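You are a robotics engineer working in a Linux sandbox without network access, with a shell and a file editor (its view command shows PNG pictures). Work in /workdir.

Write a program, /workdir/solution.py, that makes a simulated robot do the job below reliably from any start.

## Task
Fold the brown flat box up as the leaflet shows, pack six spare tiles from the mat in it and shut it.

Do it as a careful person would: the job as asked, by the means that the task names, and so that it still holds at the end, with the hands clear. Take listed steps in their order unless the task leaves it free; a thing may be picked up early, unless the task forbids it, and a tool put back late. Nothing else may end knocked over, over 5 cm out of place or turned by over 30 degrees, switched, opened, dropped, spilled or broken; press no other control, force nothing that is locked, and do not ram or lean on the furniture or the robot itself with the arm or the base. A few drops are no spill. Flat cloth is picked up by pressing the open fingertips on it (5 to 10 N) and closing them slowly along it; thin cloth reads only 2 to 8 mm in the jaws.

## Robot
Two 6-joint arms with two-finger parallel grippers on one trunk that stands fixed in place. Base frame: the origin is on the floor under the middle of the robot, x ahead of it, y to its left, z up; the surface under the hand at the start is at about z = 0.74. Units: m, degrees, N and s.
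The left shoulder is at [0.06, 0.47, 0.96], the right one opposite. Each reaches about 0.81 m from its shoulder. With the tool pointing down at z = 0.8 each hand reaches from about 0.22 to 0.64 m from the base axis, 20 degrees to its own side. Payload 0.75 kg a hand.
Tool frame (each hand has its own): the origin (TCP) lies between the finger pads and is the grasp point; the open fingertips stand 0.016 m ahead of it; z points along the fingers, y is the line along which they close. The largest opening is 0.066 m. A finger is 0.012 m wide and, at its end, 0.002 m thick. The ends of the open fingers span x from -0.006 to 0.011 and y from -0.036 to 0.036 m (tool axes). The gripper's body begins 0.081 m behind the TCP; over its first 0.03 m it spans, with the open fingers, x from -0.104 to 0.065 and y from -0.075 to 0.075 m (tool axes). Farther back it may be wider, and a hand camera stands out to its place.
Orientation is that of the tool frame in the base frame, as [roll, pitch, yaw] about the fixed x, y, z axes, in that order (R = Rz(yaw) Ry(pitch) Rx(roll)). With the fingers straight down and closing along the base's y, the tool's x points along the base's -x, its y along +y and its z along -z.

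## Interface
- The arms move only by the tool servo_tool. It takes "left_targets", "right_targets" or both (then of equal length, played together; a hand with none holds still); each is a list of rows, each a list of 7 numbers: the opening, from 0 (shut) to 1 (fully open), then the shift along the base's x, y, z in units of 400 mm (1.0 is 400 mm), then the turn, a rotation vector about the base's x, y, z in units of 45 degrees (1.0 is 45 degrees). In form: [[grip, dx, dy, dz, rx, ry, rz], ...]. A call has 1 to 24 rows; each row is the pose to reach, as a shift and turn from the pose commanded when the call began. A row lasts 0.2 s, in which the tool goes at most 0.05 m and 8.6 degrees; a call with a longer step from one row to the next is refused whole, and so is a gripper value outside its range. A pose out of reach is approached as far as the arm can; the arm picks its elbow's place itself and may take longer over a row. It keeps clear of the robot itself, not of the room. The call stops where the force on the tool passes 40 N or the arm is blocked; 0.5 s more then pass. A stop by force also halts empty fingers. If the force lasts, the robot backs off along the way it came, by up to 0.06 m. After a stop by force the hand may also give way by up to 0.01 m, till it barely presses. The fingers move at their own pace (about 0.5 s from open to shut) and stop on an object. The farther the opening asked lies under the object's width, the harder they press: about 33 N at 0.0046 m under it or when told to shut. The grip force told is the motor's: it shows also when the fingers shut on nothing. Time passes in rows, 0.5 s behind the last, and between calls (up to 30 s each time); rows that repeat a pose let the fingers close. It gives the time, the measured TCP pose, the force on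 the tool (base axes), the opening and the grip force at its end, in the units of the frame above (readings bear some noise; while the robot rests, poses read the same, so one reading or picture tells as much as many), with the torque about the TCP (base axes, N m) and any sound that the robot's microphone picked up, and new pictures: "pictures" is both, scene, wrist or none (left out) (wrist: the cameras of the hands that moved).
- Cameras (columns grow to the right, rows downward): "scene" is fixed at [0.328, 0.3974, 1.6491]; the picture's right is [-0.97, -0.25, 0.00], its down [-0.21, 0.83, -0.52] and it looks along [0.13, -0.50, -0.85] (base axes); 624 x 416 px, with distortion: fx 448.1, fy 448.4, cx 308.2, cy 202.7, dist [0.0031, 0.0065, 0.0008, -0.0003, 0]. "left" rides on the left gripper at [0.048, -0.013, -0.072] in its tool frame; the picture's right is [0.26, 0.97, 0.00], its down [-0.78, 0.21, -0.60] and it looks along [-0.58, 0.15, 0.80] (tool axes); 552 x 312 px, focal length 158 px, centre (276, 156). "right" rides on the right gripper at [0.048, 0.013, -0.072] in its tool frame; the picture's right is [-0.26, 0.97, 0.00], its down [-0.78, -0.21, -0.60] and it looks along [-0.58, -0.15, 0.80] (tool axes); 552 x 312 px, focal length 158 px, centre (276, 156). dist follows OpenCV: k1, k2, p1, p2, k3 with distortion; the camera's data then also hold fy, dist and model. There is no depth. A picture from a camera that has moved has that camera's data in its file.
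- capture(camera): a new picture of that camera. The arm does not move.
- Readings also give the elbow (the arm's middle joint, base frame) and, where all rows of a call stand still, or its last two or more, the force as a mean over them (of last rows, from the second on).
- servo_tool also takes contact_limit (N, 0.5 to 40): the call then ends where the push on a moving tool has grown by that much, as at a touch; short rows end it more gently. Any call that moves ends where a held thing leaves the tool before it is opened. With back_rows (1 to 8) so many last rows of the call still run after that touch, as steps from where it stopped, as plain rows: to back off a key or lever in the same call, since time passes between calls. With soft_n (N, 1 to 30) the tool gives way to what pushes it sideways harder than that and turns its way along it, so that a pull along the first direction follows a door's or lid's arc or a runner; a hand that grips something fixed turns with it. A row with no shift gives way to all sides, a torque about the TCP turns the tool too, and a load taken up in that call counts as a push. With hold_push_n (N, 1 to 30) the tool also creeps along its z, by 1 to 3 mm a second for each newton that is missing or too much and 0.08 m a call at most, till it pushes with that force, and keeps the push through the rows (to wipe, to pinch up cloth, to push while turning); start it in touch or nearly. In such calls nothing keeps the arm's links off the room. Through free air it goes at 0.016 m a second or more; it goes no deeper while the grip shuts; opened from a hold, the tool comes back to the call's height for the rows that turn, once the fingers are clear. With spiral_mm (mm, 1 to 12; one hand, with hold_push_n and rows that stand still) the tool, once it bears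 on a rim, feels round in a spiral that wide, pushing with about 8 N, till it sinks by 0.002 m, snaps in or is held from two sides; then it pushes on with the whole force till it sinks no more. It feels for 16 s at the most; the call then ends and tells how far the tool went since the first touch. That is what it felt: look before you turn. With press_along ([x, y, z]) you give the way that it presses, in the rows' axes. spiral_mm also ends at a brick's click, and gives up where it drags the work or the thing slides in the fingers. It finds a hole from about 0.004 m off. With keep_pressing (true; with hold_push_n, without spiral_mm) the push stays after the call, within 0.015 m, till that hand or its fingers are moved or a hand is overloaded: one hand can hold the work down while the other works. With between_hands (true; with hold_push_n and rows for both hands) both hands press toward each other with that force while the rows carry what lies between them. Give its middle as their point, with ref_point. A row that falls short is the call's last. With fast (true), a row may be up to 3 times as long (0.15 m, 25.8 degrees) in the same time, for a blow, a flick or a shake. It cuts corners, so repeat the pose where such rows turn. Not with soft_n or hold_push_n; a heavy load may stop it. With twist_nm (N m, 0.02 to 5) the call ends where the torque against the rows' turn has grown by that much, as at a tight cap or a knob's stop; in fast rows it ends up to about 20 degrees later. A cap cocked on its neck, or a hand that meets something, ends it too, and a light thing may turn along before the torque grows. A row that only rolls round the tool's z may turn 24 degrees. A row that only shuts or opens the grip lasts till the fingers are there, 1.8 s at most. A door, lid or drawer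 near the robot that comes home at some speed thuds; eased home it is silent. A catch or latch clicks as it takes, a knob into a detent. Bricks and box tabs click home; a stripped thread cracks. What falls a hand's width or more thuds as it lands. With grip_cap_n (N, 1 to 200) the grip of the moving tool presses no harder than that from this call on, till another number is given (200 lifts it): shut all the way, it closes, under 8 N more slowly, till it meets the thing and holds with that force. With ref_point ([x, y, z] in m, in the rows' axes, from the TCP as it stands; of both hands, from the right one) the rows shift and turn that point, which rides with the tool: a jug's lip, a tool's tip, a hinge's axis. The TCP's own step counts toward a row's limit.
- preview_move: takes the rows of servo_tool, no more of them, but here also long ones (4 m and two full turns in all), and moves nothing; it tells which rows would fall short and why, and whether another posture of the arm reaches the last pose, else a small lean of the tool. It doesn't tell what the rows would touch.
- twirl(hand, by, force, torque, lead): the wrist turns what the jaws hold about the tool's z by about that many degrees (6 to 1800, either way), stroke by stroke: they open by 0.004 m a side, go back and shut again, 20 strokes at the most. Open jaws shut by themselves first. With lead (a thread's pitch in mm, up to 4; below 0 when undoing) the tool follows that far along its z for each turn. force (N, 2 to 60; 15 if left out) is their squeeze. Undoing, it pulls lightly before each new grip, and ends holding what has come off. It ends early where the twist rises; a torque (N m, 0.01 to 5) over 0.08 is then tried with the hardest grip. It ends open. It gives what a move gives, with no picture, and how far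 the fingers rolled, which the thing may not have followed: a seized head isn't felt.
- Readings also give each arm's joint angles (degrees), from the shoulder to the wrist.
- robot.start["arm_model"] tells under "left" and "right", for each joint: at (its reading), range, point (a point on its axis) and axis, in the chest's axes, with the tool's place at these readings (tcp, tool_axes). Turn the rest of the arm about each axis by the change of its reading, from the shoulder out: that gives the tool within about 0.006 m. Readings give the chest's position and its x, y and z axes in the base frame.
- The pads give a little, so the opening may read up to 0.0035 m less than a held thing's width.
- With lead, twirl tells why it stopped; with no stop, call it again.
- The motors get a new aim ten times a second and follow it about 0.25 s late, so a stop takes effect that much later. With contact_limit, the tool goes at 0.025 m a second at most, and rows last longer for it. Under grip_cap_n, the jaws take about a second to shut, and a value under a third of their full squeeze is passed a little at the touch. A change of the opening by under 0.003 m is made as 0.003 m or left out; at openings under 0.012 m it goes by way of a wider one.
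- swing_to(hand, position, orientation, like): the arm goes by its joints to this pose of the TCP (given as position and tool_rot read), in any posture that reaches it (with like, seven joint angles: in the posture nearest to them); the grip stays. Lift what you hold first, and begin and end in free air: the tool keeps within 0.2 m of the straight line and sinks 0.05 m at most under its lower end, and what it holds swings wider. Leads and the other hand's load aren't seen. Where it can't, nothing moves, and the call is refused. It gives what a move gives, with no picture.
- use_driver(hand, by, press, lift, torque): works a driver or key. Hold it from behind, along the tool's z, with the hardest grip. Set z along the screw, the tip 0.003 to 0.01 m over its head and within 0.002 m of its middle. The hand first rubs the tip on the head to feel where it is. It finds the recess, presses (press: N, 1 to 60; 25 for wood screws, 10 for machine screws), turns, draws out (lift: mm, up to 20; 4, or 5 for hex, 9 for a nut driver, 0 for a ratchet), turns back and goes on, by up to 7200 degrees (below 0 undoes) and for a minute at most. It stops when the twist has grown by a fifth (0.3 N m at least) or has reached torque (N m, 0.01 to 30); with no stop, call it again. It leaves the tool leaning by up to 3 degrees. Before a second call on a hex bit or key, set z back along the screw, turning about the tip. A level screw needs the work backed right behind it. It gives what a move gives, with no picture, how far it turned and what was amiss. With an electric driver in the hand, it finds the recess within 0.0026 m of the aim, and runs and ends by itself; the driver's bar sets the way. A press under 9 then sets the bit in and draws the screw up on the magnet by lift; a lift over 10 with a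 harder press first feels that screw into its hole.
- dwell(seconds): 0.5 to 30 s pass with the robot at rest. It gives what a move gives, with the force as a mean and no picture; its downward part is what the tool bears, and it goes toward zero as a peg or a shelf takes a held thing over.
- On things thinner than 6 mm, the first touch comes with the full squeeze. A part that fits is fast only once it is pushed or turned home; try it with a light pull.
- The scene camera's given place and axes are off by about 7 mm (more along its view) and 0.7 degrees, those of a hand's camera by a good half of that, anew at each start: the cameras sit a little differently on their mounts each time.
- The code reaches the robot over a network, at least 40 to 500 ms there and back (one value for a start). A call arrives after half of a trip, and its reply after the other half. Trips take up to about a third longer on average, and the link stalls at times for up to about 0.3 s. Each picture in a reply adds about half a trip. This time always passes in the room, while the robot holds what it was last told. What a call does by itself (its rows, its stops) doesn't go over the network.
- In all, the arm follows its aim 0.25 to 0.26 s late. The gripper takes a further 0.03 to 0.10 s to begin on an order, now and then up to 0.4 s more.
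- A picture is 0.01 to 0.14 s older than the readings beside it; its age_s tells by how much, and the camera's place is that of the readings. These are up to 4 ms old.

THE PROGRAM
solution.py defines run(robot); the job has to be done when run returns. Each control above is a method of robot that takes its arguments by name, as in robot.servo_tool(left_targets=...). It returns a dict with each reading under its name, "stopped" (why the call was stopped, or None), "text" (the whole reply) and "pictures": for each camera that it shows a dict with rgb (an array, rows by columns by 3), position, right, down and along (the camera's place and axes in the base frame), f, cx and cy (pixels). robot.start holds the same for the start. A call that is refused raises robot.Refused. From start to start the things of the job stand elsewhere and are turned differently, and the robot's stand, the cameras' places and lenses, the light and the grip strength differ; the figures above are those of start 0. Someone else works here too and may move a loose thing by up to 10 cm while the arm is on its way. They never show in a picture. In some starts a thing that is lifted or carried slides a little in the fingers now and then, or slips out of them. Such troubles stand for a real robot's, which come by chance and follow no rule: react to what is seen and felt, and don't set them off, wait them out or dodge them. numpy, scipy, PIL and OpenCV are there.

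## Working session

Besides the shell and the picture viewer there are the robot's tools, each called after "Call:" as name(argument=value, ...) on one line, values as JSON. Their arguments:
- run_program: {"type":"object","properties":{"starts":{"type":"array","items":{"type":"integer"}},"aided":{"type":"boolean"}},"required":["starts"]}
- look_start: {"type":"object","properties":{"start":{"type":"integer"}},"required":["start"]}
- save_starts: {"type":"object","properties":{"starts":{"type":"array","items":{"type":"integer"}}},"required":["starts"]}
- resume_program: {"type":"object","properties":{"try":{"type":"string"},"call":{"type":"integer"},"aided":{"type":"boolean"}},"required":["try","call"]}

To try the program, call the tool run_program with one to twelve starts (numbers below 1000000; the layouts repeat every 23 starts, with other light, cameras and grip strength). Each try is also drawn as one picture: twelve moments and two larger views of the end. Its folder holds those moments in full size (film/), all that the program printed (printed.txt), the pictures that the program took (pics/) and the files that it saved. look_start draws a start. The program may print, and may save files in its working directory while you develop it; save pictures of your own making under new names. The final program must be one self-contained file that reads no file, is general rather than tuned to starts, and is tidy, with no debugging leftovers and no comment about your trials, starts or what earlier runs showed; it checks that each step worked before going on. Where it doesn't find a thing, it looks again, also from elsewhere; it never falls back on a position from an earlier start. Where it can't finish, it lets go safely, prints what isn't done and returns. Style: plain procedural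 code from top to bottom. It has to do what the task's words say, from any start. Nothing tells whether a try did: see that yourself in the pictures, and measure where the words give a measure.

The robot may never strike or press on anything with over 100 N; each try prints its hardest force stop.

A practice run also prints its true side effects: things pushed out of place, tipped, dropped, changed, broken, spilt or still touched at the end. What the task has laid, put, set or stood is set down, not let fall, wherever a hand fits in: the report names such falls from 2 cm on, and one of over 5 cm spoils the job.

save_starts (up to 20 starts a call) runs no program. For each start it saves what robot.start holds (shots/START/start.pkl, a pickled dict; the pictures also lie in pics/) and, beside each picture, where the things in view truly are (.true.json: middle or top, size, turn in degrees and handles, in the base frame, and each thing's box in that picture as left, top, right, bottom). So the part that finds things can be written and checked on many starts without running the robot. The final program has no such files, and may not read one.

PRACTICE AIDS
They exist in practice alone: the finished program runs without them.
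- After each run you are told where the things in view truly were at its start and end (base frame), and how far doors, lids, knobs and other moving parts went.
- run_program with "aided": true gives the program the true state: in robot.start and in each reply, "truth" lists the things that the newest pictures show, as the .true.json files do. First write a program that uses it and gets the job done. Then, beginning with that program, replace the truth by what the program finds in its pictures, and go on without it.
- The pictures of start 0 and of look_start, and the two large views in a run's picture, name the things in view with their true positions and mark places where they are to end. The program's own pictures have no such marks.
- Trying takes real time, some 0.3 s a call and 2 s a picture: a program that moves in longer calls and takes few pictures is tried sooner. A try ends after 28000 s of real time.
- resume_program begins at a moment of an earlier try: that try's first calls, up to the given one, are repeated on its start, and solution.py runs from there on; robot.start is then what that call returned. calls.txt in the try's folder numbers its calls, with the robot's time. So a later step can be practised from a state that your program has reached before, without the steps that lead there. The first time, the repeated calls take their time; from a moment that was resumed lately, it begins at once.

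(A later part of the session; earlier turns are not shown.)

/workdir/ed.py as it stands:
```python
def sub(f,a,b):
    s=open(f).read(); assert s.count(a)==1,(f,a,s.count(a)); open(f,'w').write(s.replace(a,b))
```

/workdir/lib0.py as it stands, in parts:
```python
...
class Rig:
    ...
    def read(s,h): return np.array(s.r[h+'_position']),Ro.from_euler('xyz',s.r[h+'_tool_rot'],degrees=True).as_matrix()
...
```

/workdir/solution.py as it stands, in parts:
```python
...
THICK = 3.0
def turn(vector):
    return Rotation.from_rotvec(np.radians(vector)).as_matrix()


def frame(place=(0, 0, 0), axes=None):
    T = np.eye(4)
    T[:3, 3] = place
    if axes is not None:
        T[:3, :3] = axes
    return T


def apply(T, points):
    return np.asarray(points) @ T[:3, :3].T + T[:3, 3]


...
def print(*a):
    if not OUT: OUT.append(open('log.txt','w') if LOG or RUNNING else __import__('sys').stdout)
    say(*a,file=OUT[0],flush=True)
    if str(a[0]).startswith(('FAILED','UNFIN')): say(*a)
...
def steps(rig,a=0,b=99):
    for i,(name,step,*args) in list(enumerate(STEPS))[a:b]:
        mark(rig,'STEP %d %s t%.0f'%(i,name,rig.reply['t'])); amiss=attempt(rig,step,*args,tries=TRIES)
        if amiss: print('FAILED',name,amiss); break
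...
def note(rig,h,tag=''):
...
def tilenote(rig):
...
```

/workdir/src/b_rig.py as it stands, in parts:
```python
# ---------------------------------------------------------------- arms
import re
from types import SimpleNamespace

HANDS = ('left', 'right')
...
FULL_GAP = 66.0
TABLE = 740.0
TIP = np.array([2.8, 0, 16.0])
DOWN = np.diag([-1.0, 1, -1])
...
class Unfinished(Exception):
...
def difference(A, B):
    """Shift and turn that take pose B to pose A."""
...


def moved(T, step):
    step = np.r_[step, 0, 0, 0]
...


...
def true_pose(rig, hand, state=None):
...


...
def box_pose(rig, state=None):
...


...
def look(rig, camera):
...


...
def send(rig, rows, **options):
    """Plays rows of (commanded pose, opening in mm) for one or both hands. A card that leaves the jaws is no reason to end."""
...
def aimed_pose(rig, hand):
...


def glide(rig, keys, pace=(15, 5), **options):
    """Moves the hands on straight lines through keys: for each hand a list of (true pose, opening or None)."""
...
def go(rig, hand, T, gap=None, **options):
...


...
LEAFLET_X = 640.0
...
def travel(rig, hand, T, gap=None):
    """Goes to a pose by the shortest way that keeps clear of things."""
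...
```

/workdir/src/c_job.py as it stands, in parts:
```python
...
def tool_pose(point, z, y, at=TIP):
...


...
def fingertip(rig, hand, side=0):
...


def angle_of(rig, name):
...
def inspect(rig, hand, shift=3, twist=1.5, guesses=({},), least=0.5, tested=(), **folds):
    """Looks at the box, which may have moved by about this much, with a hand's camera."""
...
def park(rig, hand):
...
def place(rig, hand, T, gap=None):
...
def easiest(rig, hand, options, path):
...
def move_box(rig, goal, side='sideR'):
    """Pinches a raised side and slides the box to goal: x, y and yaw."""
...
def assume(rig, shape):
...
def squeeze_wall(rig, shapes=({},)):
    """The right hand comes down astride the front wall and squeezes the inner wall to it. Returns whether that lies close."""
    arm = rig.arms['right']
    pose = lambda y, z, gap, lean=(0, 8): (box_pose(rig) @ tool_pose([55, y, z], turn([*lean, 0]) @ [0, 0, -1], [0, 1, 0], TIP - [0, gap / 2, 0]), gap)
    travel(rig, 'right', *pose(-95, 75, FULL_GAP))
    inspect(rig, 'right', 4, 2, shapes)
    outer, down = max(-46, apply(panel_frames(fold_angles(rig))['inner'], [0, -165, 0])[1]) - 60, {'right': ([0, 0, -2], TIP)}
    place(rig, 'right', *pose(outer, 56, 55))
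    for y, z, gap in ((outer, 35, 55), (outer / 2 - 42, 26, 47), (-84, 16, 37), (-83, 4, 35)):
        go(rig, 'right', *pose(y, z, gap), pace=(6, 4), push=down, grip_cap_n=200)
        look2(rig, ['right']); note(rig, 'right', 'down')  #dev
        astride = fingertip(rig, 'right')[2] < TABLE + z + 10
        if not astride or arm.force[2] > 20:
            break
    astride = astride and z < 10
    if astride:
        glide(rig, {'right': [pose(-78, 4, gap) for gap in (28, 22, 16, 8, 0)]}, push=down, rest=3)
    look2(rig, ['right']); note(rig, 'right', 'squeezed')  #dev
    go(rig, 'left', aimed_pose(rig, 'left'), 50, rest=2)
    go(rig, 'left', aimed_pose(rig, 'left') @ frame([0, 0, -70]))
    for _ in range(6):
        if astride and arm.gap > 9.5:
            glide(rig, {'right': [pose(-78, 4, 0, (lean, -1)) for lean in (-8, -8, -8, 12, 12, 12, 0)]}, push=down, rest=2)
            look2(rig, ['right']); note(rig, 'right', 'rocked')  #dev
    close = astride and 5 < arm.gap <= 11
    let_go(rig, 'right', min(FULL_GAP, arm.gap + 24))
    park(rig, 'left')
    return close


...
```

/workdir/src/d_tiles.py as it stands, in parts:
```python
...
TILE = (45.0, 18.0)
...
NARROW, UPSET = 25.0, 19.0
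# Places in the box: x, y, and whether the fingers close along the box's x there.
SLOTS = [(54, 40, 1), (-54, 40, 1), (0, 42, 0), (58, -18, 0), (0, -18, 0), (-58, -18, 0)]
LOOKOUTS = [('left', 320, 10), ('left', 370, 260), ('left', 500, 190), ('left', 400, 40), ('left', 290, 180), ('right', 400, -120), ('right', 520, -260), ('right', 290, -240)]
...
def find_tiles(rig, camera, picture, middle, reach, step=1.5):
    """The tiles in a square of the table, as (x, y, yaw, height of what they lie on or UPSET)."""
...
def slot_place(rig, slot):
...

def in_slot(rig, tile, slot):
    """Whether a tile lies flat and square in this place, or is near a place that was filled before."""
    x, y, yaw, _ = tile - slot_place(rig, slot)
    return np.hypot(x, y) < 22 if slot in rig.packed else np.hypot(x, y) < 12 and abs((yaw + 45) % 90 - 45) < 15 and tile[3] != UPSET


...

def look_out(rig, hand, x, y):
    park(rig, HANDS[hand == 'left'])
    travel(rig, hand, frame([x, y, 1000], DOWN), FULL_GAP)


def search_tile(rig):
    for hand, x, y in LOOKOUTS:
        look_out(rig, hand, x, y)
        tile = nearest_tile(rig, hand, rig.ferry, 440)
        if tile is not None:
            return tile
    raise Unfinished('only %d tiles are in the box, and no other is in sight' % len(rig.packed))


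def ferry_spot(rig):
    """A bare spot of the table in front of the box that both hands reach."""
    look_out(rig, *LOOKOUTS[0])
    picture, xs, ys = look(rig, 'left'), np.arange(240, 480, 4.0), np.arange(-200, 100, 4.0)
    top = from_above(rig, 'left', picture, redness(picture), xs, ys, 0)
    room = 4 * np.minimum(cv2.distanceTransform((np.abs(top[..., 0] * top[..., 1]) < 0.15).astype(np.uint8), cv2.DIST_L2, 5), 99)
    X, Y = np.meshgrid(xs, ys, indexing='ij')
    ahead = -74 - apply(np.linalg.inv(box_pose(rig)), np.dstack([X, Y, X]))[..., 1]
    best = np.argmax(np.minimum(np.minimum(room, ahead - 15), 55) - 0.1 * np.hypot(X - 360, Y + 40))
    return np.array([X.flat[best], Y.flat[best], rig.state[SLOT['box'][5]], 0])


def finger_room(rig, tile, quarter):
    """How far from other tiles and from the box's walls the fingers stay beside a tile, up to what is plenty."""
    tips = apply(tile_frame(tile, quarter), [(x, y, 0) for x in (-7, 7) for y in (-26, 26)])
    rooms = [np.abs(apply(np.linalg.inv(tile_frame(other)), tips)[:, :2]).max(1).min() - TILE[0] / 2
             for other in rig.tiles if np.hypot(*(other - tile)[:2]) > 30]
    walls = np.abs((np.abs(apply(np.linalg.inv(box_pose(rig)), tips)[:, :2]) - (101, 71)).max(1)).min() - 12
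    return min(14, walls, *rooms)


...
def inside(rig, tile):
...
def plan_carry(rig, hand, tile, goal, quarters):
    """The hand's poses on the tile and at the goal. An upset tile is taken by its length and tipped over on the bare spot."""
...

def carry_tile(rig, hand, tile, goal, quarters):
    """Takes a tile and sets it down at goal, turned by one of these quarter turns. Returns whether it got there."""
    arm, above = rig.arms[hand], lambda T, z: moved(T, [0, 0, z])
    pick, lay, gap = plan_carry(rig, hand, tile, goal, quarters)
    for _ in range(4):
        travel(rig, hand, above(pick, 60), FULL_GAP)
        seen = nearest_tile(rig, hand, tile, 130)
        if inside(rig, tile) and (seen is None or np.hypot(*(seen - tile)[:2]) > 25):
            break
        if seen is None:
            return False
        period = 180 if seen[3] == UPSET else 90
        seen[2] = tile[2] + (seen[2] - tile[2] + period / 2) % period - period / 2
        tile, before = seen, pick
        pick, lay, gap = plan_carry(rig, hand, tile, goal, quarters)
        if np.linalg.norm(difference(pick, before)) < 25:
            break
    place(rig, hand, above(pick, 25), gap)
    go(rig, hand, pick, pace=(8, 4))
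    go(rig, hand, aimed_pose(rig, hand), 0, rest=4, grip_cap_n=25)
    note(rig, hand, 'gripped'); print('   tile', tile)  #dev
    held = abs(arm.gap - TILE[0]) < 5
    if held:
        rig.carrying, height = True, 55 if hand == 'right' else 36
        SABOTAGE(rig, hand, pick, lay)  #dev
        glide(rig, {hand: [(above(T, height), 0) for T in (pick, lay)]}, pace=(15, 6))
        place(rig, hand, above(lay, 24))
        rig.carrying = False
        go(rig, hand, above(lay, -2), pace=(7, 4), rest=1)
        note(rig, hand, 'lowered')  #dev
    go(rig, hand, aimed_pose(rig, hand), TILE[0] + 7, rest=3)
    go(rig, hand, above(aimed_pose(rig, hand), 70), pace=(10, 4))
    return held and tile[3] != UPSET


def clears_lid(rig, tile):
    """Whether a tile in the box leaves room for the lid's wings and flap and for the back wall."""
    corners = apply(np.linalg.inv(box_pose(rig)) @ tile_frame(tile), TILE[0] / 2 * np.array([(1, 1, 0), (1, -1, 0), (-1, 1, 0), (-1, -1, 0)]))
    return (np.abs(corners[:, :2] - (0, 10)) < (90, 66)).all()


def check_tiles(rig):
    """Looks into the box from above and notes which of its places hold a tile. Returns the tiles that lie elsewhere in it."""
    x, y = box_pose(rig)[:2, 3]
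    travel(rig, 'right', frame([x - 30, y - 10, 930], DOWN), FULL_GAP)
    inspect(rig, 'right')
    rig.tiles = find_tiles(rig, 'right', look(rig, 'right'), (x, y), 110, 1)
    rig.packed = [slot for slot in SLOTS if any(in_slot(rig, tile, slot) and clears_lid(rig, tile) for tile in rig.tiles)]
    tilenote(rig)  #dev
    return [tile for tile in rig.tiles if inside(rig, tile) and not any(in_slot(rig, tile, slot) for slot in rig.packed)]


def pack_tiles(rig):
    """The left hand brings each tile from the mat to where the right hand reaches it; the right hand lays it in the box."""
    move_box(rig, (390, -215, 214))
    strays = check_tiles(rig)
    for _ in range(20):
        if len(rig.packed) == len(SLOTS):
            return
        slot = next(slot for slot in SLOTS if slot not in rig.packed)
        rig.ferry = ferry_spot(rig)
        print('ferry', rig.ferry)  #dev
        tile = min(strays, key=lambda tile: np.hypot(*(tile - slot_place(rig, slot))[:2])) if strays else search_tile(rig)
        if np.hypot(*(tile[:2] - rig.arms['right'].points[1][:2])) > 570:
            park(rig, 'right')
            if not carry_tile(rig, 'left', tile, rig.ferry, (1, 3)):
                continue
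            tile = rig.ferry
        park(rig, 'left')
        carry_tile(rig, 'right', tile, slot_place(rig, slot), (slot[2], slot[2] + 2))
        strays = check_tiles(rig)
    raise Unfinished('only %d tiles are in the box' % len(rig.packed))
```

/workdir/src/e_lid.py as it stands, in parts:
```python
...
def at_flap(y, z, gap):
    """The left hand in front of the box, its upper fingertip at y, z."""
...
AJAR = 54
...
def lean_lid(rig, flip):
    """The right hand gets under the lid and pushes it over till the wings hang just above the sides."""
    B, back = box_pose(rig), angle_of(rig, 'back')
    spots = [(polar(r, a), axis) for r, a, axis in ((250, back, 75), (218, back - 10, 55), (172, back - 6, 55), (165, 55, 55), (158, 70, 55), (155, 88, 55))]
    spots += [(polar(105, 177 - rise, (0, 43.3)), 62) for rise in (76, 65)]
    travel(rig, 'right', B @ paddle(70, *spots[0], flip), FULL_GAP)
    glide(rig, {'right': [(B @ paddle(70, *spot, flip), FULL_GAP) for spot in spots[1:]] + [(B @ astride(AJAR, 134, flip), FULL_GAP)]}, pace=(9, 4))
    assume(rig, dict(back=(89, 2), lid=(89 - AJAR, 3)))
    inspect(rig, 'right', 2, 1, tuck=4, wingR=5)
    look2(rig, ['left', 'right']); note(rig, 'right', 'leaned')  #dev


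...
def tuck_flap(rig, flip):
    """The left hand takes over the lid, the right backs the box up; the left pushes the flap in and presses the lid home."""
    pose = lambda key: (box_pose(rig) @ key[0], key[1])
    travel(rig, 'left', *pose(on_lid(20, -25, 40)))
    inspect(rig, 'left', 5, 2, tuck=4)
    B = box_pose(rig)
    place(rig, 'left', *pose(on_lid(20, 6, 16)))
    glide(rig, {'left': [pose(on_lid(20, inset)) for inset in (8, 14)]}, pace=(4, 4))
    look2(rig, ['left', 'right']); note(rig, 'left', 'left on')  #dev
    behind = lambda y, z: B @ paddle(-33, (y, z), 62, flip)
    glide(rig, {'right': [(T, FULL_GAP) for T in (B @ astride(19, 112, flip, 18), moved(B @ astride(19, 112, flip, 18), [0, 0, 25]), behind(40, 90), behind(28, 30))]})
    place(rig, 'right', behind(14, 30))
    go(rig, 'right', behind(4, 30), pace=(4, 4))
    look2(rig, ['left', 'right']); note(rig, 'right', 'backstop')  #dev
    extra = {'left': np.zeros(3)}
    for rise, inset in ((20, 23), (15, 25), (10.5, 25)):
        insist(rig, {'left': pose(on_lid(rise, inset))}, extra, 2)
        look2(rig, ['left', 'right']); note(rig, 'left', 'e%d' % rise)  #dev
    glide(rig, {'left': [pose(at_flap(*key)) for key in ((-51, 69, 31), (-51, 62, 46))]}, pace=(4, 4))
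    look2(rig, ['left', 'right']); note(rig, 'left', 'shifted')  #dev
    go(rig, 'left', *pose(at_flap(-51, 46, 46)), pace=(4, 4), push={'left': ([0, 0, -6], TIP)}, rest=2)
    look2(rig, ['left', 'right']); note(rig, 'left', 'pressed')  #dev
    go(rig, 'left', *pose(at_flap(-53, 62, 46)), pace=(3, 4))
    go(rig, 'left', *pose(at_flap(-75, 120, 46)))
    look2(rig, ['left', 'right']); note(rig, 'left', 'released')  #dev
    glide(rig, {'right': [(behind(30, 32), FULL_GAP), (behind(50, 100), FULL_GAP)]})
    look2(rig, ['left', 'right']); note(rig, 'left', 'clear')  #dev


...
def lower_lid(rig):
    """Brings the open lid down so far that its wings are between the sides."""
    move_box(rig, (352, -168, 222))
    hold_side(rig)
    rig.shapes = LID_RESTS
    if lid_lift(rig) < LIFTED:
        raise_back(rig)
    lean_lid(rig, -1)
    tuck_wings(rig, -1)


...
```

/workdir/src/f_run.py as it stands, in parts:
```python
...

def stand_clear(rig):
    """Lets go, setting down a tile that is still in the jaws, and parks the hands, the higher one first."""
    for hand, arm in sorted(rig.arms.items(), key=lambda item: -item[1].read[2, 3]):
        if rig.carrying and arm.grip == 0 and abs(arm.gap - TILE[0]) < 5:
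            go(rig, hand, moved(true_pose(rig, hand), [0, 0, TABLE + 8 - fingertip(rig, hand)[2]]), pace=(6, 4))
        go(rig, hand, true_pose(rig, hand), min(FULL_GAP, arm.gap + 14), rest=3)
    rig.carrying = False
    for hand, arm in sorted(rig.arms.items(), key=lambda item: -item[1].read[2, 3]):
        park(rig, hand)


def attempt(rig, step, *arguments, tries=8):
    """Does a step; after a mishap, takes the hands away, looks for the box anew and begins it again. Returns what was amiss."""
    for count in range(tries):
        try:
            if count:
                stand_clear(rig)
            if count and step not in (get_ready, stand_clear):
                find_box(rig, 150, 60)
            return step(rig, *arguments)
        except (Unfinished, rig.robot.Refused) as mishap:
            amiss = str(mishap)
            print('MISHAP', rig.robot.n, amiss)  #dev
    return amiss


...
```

```bash
cd /workdir && python3 - <<'E'
from ed import sub
f='src/d_tiles.py'
a=open(f).read()
def between(a,start,end,new):
    i=a.index(start); j=a.index(end,i) if end else len(a)
    return a[:i]+new+a[j:]
a=a.replace("(58, -18, 0), (0, -18, 0), (-58, -18, 0)","(56, -18, 0), (0, -18, 0), (-56, -18, 0)")
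a=between(a,'def in_slot','def look_out','''def apart(a, b):
    return np.hypot(a[0] - b[0], a[1] - b[1])


def squarely_near(tile, spot, within):
    return apart(tile, spot) < within and abs((tile[2] - spot[2] + 45) % 90 - 45) < 15 and tile[3] != UPSET


def in_slot(rig, tile, slot):
    """Whether a tile lies flat and square in this place, or is near a place that was filled before."""
    spot = slot_place(rig, slot)
    return apart(tile, spot) < 22 if slot in rig.packed else squarely_near(tile, spot, 12)


def loose(rig, tile):
    return not any(in_slot(rig, tile, slot) for slot in rig.packed)


def misses(rig, tile):
    """How often a hand has reached in vain for a tile at this spot."""
    return sum(apart(tile, spot) < 25 for spot in rig.missed)


def loose_tiles(rig, hand, spot, reach):
    """Looks around a spot with the hand's camera. Returns the tiles that are not packed, the nearest first."""
    found = find_tiles(rig, hand, look(rig, hand), spot, reach, 1 if reach < 150 else 2)
    rig.tiles = [tile for tile in found if tile[0] < LEAFLET_X and tile[1] > -480]
    return sorted((tile for tile in rig.tiles if loose(rig, tile)), key=lambda tile: apart(tile, spot))


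''')
a=between(a,'def search_tile','def ferry_spot','''def search_tile(rig):
    for hand, x, y in LOOKOUTS:
        look_out(rig, hand, x, y)
        for tile in loose_tiles(rig, hand, rig.ferry, 440):
            if not inside(rig, tile) and misses(rig, tile) < 2:
                return tile
    raise Unfinished('only %d tiles are in the box, and no other is in sight' % len(rig.packed))


''')
a=a.replace("np.hypot(*(other - tile)[:2]) > 30","apart(other, tile) > 30").replace("(101, 71)).max(1)).min() - 12","(101, 71)).max(1)).min() - 15")
a=between(a,'def carry_tile','def clears_lid','''def carry_tile(rig, hand, tile, goal, quarters):
    """Takes a tile and sets it down at goal, turned by one of these quarter turns. Returns whether it got there."""
    arm, above = rig.arms[hand], lambda T, z: moved(T, [0, 0, z])
    pick, lay, gap = plan_carry(rig, hand, tile, goal, quarters)
    rig.missed.append(tile)
    for _ in range(4):
        travel(rig, hand, above(pick, 60), FULL_GAP)
        seen = next(iter(loose_tiles(rig, hand, tile, 130)), None)
        if inside(rig, tile) and (seen is None or apart(seen, tile) > 25):
            break
        if seen is None:
            return False
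        period = 180 if seen[3] == UPSET else 90
        seen[2] = tile[2] + (seen[2] - tile[2] + period / 2) % period - period / 2
        tile, before = seen, pick
        pick, lay, gap = plan_carry(rig, hand, tile, goal, quarters)
        if np.linalg.norm(difference(pick, before)) < 25:
            break
    place(rig, hand, above(pick, 25), gap)
    go(rig, hand, pick, pace=(8, 4))
    if fingertip(rig, hand)[2] < apply(pick, TIP)[2] + 8:
        go(rig, hand, aimed_pose(rig, hand), 0, rest=4, grip_cap_n=25)
    note(rig, hand, 'gripped'); print('   tile', tile)  #dev
    held = abs(arm.gap - TILE[0]) < 5
    if held:
        rig.missed.pop()
        rig.carrying, height = True, 55 if hand == 'right' else 36
        SABOTAGE(rig, hand, pick, lay)  #dev
        glide(rig, {hand: [(above(T, height), 0) for T in (pick, lay)]}, pace=(15, 6))
        place(rig, hand, above(lay, 24))
        rig.carrying = False
        go(rig, hand, above(lay, -2), pace=(7, 4), rest=1)
        note(rig, hand, 'lowered')  #dev
    go(rig, hand, aimed_pose(rig, hand), TILE[0] + 7, rest=3)
    go(rig, hand, above(aimed_pose(rig, hand), 70), pace=(10, 4))
    return held and tile[3] != UPSET


def drag_tile(rig, tile, goal):
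    """Presses the shut fingertips on a tile that lies flat in the box and slides it to goal."""
    pose = lambda spot, z, yaw: tool_pose([*spot[:2], TABLE + THICK + TILE[1] + z], [0, 0, -1], turn([0, 0, yaw]) @ [0, 1, 0])
    yaw = easiest(rig, 'right', goal[2] + np.arange(0, 360, 90), lambda yaw: [pose(tile, 0, yaw)])
    travel(rig, 'right', pose(tile, 50, yaw), 0)
    place(rig, 'right', pose(tile, 6, yaw))
    for spot in (tile, goal):
        go(rig, 'right', pose(spot, 0, yaw), pace=(4, 4), push={'right': ([0, 0, -6], TIP)}, rest=1)
    note(rig, 'right', 'slid')  #dev
    go(rig, 'right', pose(goal, 50, yaw), pace=(8, 4))


''')
a=between(a,'def check_tiles',None,'''def check_tiles(rig):
    """Looks into the box from above and notes which of its places hold a tile. Returns the tiles that lie elsewhere in it."""
    x, y = box_pose(rig)[:2, 3]
    park(rig, 'left')
    travel(rig, 'right', frame([x - 30, y - 10, 930], DOWN), FULL_GAP)
    inspect(rig, 'right')
    rig.tiles = find_tiles(rig, 'right', look(rig, 'right'), (x, y), 110, 1)
    rig.packed = [slot for slot in SLOTS if any(in_slot(rig, tile, slot) and clears_lid(rig, tile) for tile in rig.tiles)]
    tilenote(rig)  #dev
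    return [tile for tile in rig.tiles if inside(rig, tile) and loose(rig, tile)]


def next_move(rig, strays):
    """A tile that lies astray in the box, or None if there is none, and the place to fill next. Upset tiles come first."""
    def cost(move):
        tile, spot = move[0], slot_place(rig, move[1])
        return apart(tile, spot) + 200 * sum(apart(other, spot) < 46 for other in strays if other is not tile) - 900 * (tile[3] == UPSET)

    empty = [slot for slot in SLOTS if slot not in rig.packed]
    return min(((tile, slot) for tile in strays for slot in empty), key=cost, default=(None, empty[0]))


def pack_tiles(rig):
    """The left hand brings each tile from the mat to where the right hand reaches it; the right hand lays it in the box."""
    move_box(rig, (390, -215, 214))
    rig.missed = []
    for _ in range(20):
        strays = check_tiles(rig)
        if len(rig.packed) == len(SLOTS):
            return
        tile, slot = next_move(rig, strays)
        goal = slot_place(rig, slot)
        if strays and (squarely_near(tile, goal, 35) or tile[3] != UPSET and misses(rig, tile)):
            drag_tile(rig, tile, goal)
            rig.missed = [spot for spot in rig.missed if not inside(rig, spot)]
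            continue
        rig.ferry = ferry_spot(rig)
        if not strays:
            tile = search_tile(rig)
        if apart(tile, rig.arms['right'].points[1]) > 570:
            park(rig, 'right')
            if not carry_tile(rig, 'left', tile, rig.ferry, (1, 3)):
                continue
            tile = rig.ferry
        park(rig, 'left')
        carry_tile(rig, 'right', tile, goal, (slot[2], slot[2] + 2))
    raise Unfinished('only %d tiles are in the box' % len(rig.packed))
''')
open(f,'w').write(a)

f='src/c_job.py'
sub(f,'''frame([0, 0, -70]))
    for _ in range(6):''','''frame([0, 0, -70]))
    park(rig, 'left')
    for _ in range(6):''')
sub(f,'''arm.gap + 24))
    park(rig, 'left')
''','''arm.gap + 24))
''')

f='src/e_lid.py'
sub(f,"move_box(rig, (352, -168, 222))","move_box(rig, (358, -166, 222))")
sub(f,'''    assume(rig, dict(back=(89, 2), lid=(89 - AJAR, 3)))
''','''    # A lid that has been folded before gives way before the back wall is upright.
    assume(rig, dict(back=(75, 2), lid=(54, 3)) if angle_of(rig, 'lid') > 25 else dict(back=(89, 2), lid=(89 - AJAR, 3)))
''')
sub(f,'''    go(rig, 'left', *pose(at_flap(-51, 46, 46)), pace=(4, 4), push={'left': ([0, 0, -6], TIP)}, rest=2)
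''','''    with suppress(Unfinished):
        go(rig, 'left', *pose(at_flap(-51, 46, 46)), pace=(4, 4), push={'left': ([0, 0, -6], TIP)}, rest=2)
''')
sub('src/b_rig.py',"import re\n","import re\nfrom contextlib import suppress\n")

f='src/f_run.py'
a=open(f).read()
a=between(a,'def stand_clear','def attempt','''def retreat(rig, hand):
    """Parks a hand. Where the robot's body or the other arm bars its way, shifts it up and away from them first."""
    arm = rig.arms[hand]
    for _ in range(3):
        with suppress(Unfinished):
            return park(rig, hand)
        with suppress(Unfinished):
            send(rig, {hand: [(moved(arm.command, [15, 10 if hand == 'left' else -10, 30]), arm.grip)]})
        arm.aim = arm.q


def stand_clear(rig):
    """Lets go, setting down a tile that is still in the jaws, and parks the hands, the higher one first."""
    hands = sorted(HANDS, key=lambda hand: -rig.arms[hand].read[2, 3])
    for hand in hands:
        arm = rig.arms[hand]
        with suppress(Unfinished):
            if rig.carrying and arm.grip == 0 and abs(arm.gap - TILE[0]) < 5:
                go(rig, hand, moved(true_pose(rig, hand), [0, 0, TABLE + 8 - fingertip(rig, hand)[2]]), pace=(6, 4))
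        with suppress(Unfinished):
            go(rig, hand, true_pose(rig, hand), min(FULL_GAP, arm.gap + 14), rest=3)
    rig.carrying = False
    for hand in hands:
        retreat(rig, hand)


''')
open(f,'w').write(a)
E
cat > exp.py <<'E'
import os
START=int(os.getcwd().split('start')[-1]) if 'start' in os.getcwd() else 0
TRIES=6
N=None
PLAN={116:[(69,40,6),N,N,(71,-18,6),N,(-68,-28,6)],118:[N,N,(20,30,55),N,N,(25,-25,55)],120:[N,N,N,N,(-5,-56,55),N,(-50,-58,55)],
      122:[N,N,N,(10,-52,55),N,(40,-45,55)],125:[N,(-60,-62,55),N,N,N,N,(-35,-25,30)],128:[N,N,N,N,N,(-62,-50,55)]}.get(START,[])
LIDSAB=[1] if START in (129,131,133,135) else []
def SABOTAGE(rig,hand,pick,lay):
    if hand=='left' or not PLAN or lay[2,3]>TABLE+32: return
    s=PLAN.pop(0); print('SABOTAGE',s)
    if s is None: return
    T=lay.copy(); T[:2,3]=apply(box_pose(rig),[*s[:2],0])[:2]
    glide(rig,{hand:[(moved(U,[0,0,55]),0) for U in (pick,T)]+[(moved(T,[0,0,s[2]]),0)]})
    rig.carrying=False
    go(rig,hand,aimed_pose(rig,hand),56,rest=3); go(rig,hand,moved(aimed_pose(rig,hand),[0,0,40]))
    raise Unfinished('sabotage')
def SABOTAGE2(rig):
    if LIDSAB:
        LIDSAB.pop(); raise Unfinished('sabotage lid')
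def experiment(rig):
    steps(rig)
E
sh mk.sh && python3 -m pyflakes solution.py 2>&1 | head; grep -n "nearest_tile" solution.py; sed -n '/^def attempt/,/^def run/p' src/f_run.py
```

```text
python3.13: No module named pyflakes
def attempt(rig, step, *arguments, tries=8):
    """Does a step; after a mishap, takes the hands away, looks for the box anew and begins it again. Returns what was amiss."""
    for count in range(tries):
        try:
            if count:
                stand_clear(rig)
            if count and step not in (get_ready, stand_clear):
                find_box(rig, 150, 60)
            return step(rig, *arguments)
        except (Unfinished, rig.robot.Refused) as mishap:
            amiss = str(mishap)
            print('MISHAP', rig.robot.n, amiss)  #dev
    return amiss


def run(robot):
```

```bash
cd /workdir && cat exp.py && cat mk.sh && wc -l src/*.py
```

```text
import os
START=int(os.getcwd().split('start')[-1]) if 'start' in os.getcwd() else 0
TRIES=6
N=None
PLAN={116:[(69,40,6),N,N,(71,-18,6),N,(-68,-28,6)],118:[N,N,(20,30,55),N,N,(25,-25,55)],120:[N,N,N,N,(-5,-56,55),N,(-50,-58,55)],
      122:[N,N,N,(10,-52,55),N,(40,-45,55)],125:[N,(-60,-62,55),N,N,N,N,(-35,-25,30)],128:[N,N,N,N,N,(-62,-50,55)]}.get(START,[])
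LIDSAB=[1] if START in (129,131,133,135) else []
def SABOTAGE(rig,hand,pick,lay):
    if hand=='left' or not PLAN or lay[2,3]>TABLE+32: return
    s=PLAN.pop(0); print('SABOTAGE',s)
    if s is None: return
    T=lay.copy(); T[:2,3]=apply(box_pose(rig),[*s[:2],0])[:2]
    glide(rig,{hand:[(moved(U,[0,0,55]),0) for U in (pick,T)]+[(moved(T,[0,0,s[2]]),0)]})
    rig.carrying=False
    go(rig,hand,aimed_pose(rig,hand),56,rest=3); go(rig,hand,moved(aimed_pose(rig,hand),[0,0,40]))
    raise Unfinished('sabotage')
def SABOTAGE2(rig):
    if LIDSAB:
        LIDSAB.pop(); raise Unfinished('sabotage lid')
def experiment(rig):
    steps(rig)
cd /workdir; cat src/[a-z]_*.py src/dev.py ${1:-exp.py} > solution.py; python3 -c "import solution"
   257 src/a_vis.py
   569 src/b_rig.py
   584 src/c_job.py
   260 src/d_tiles.py
   110 src/dev.py
   206 src/e_lid.py
   100 src/f_run.py
  2086 total
```

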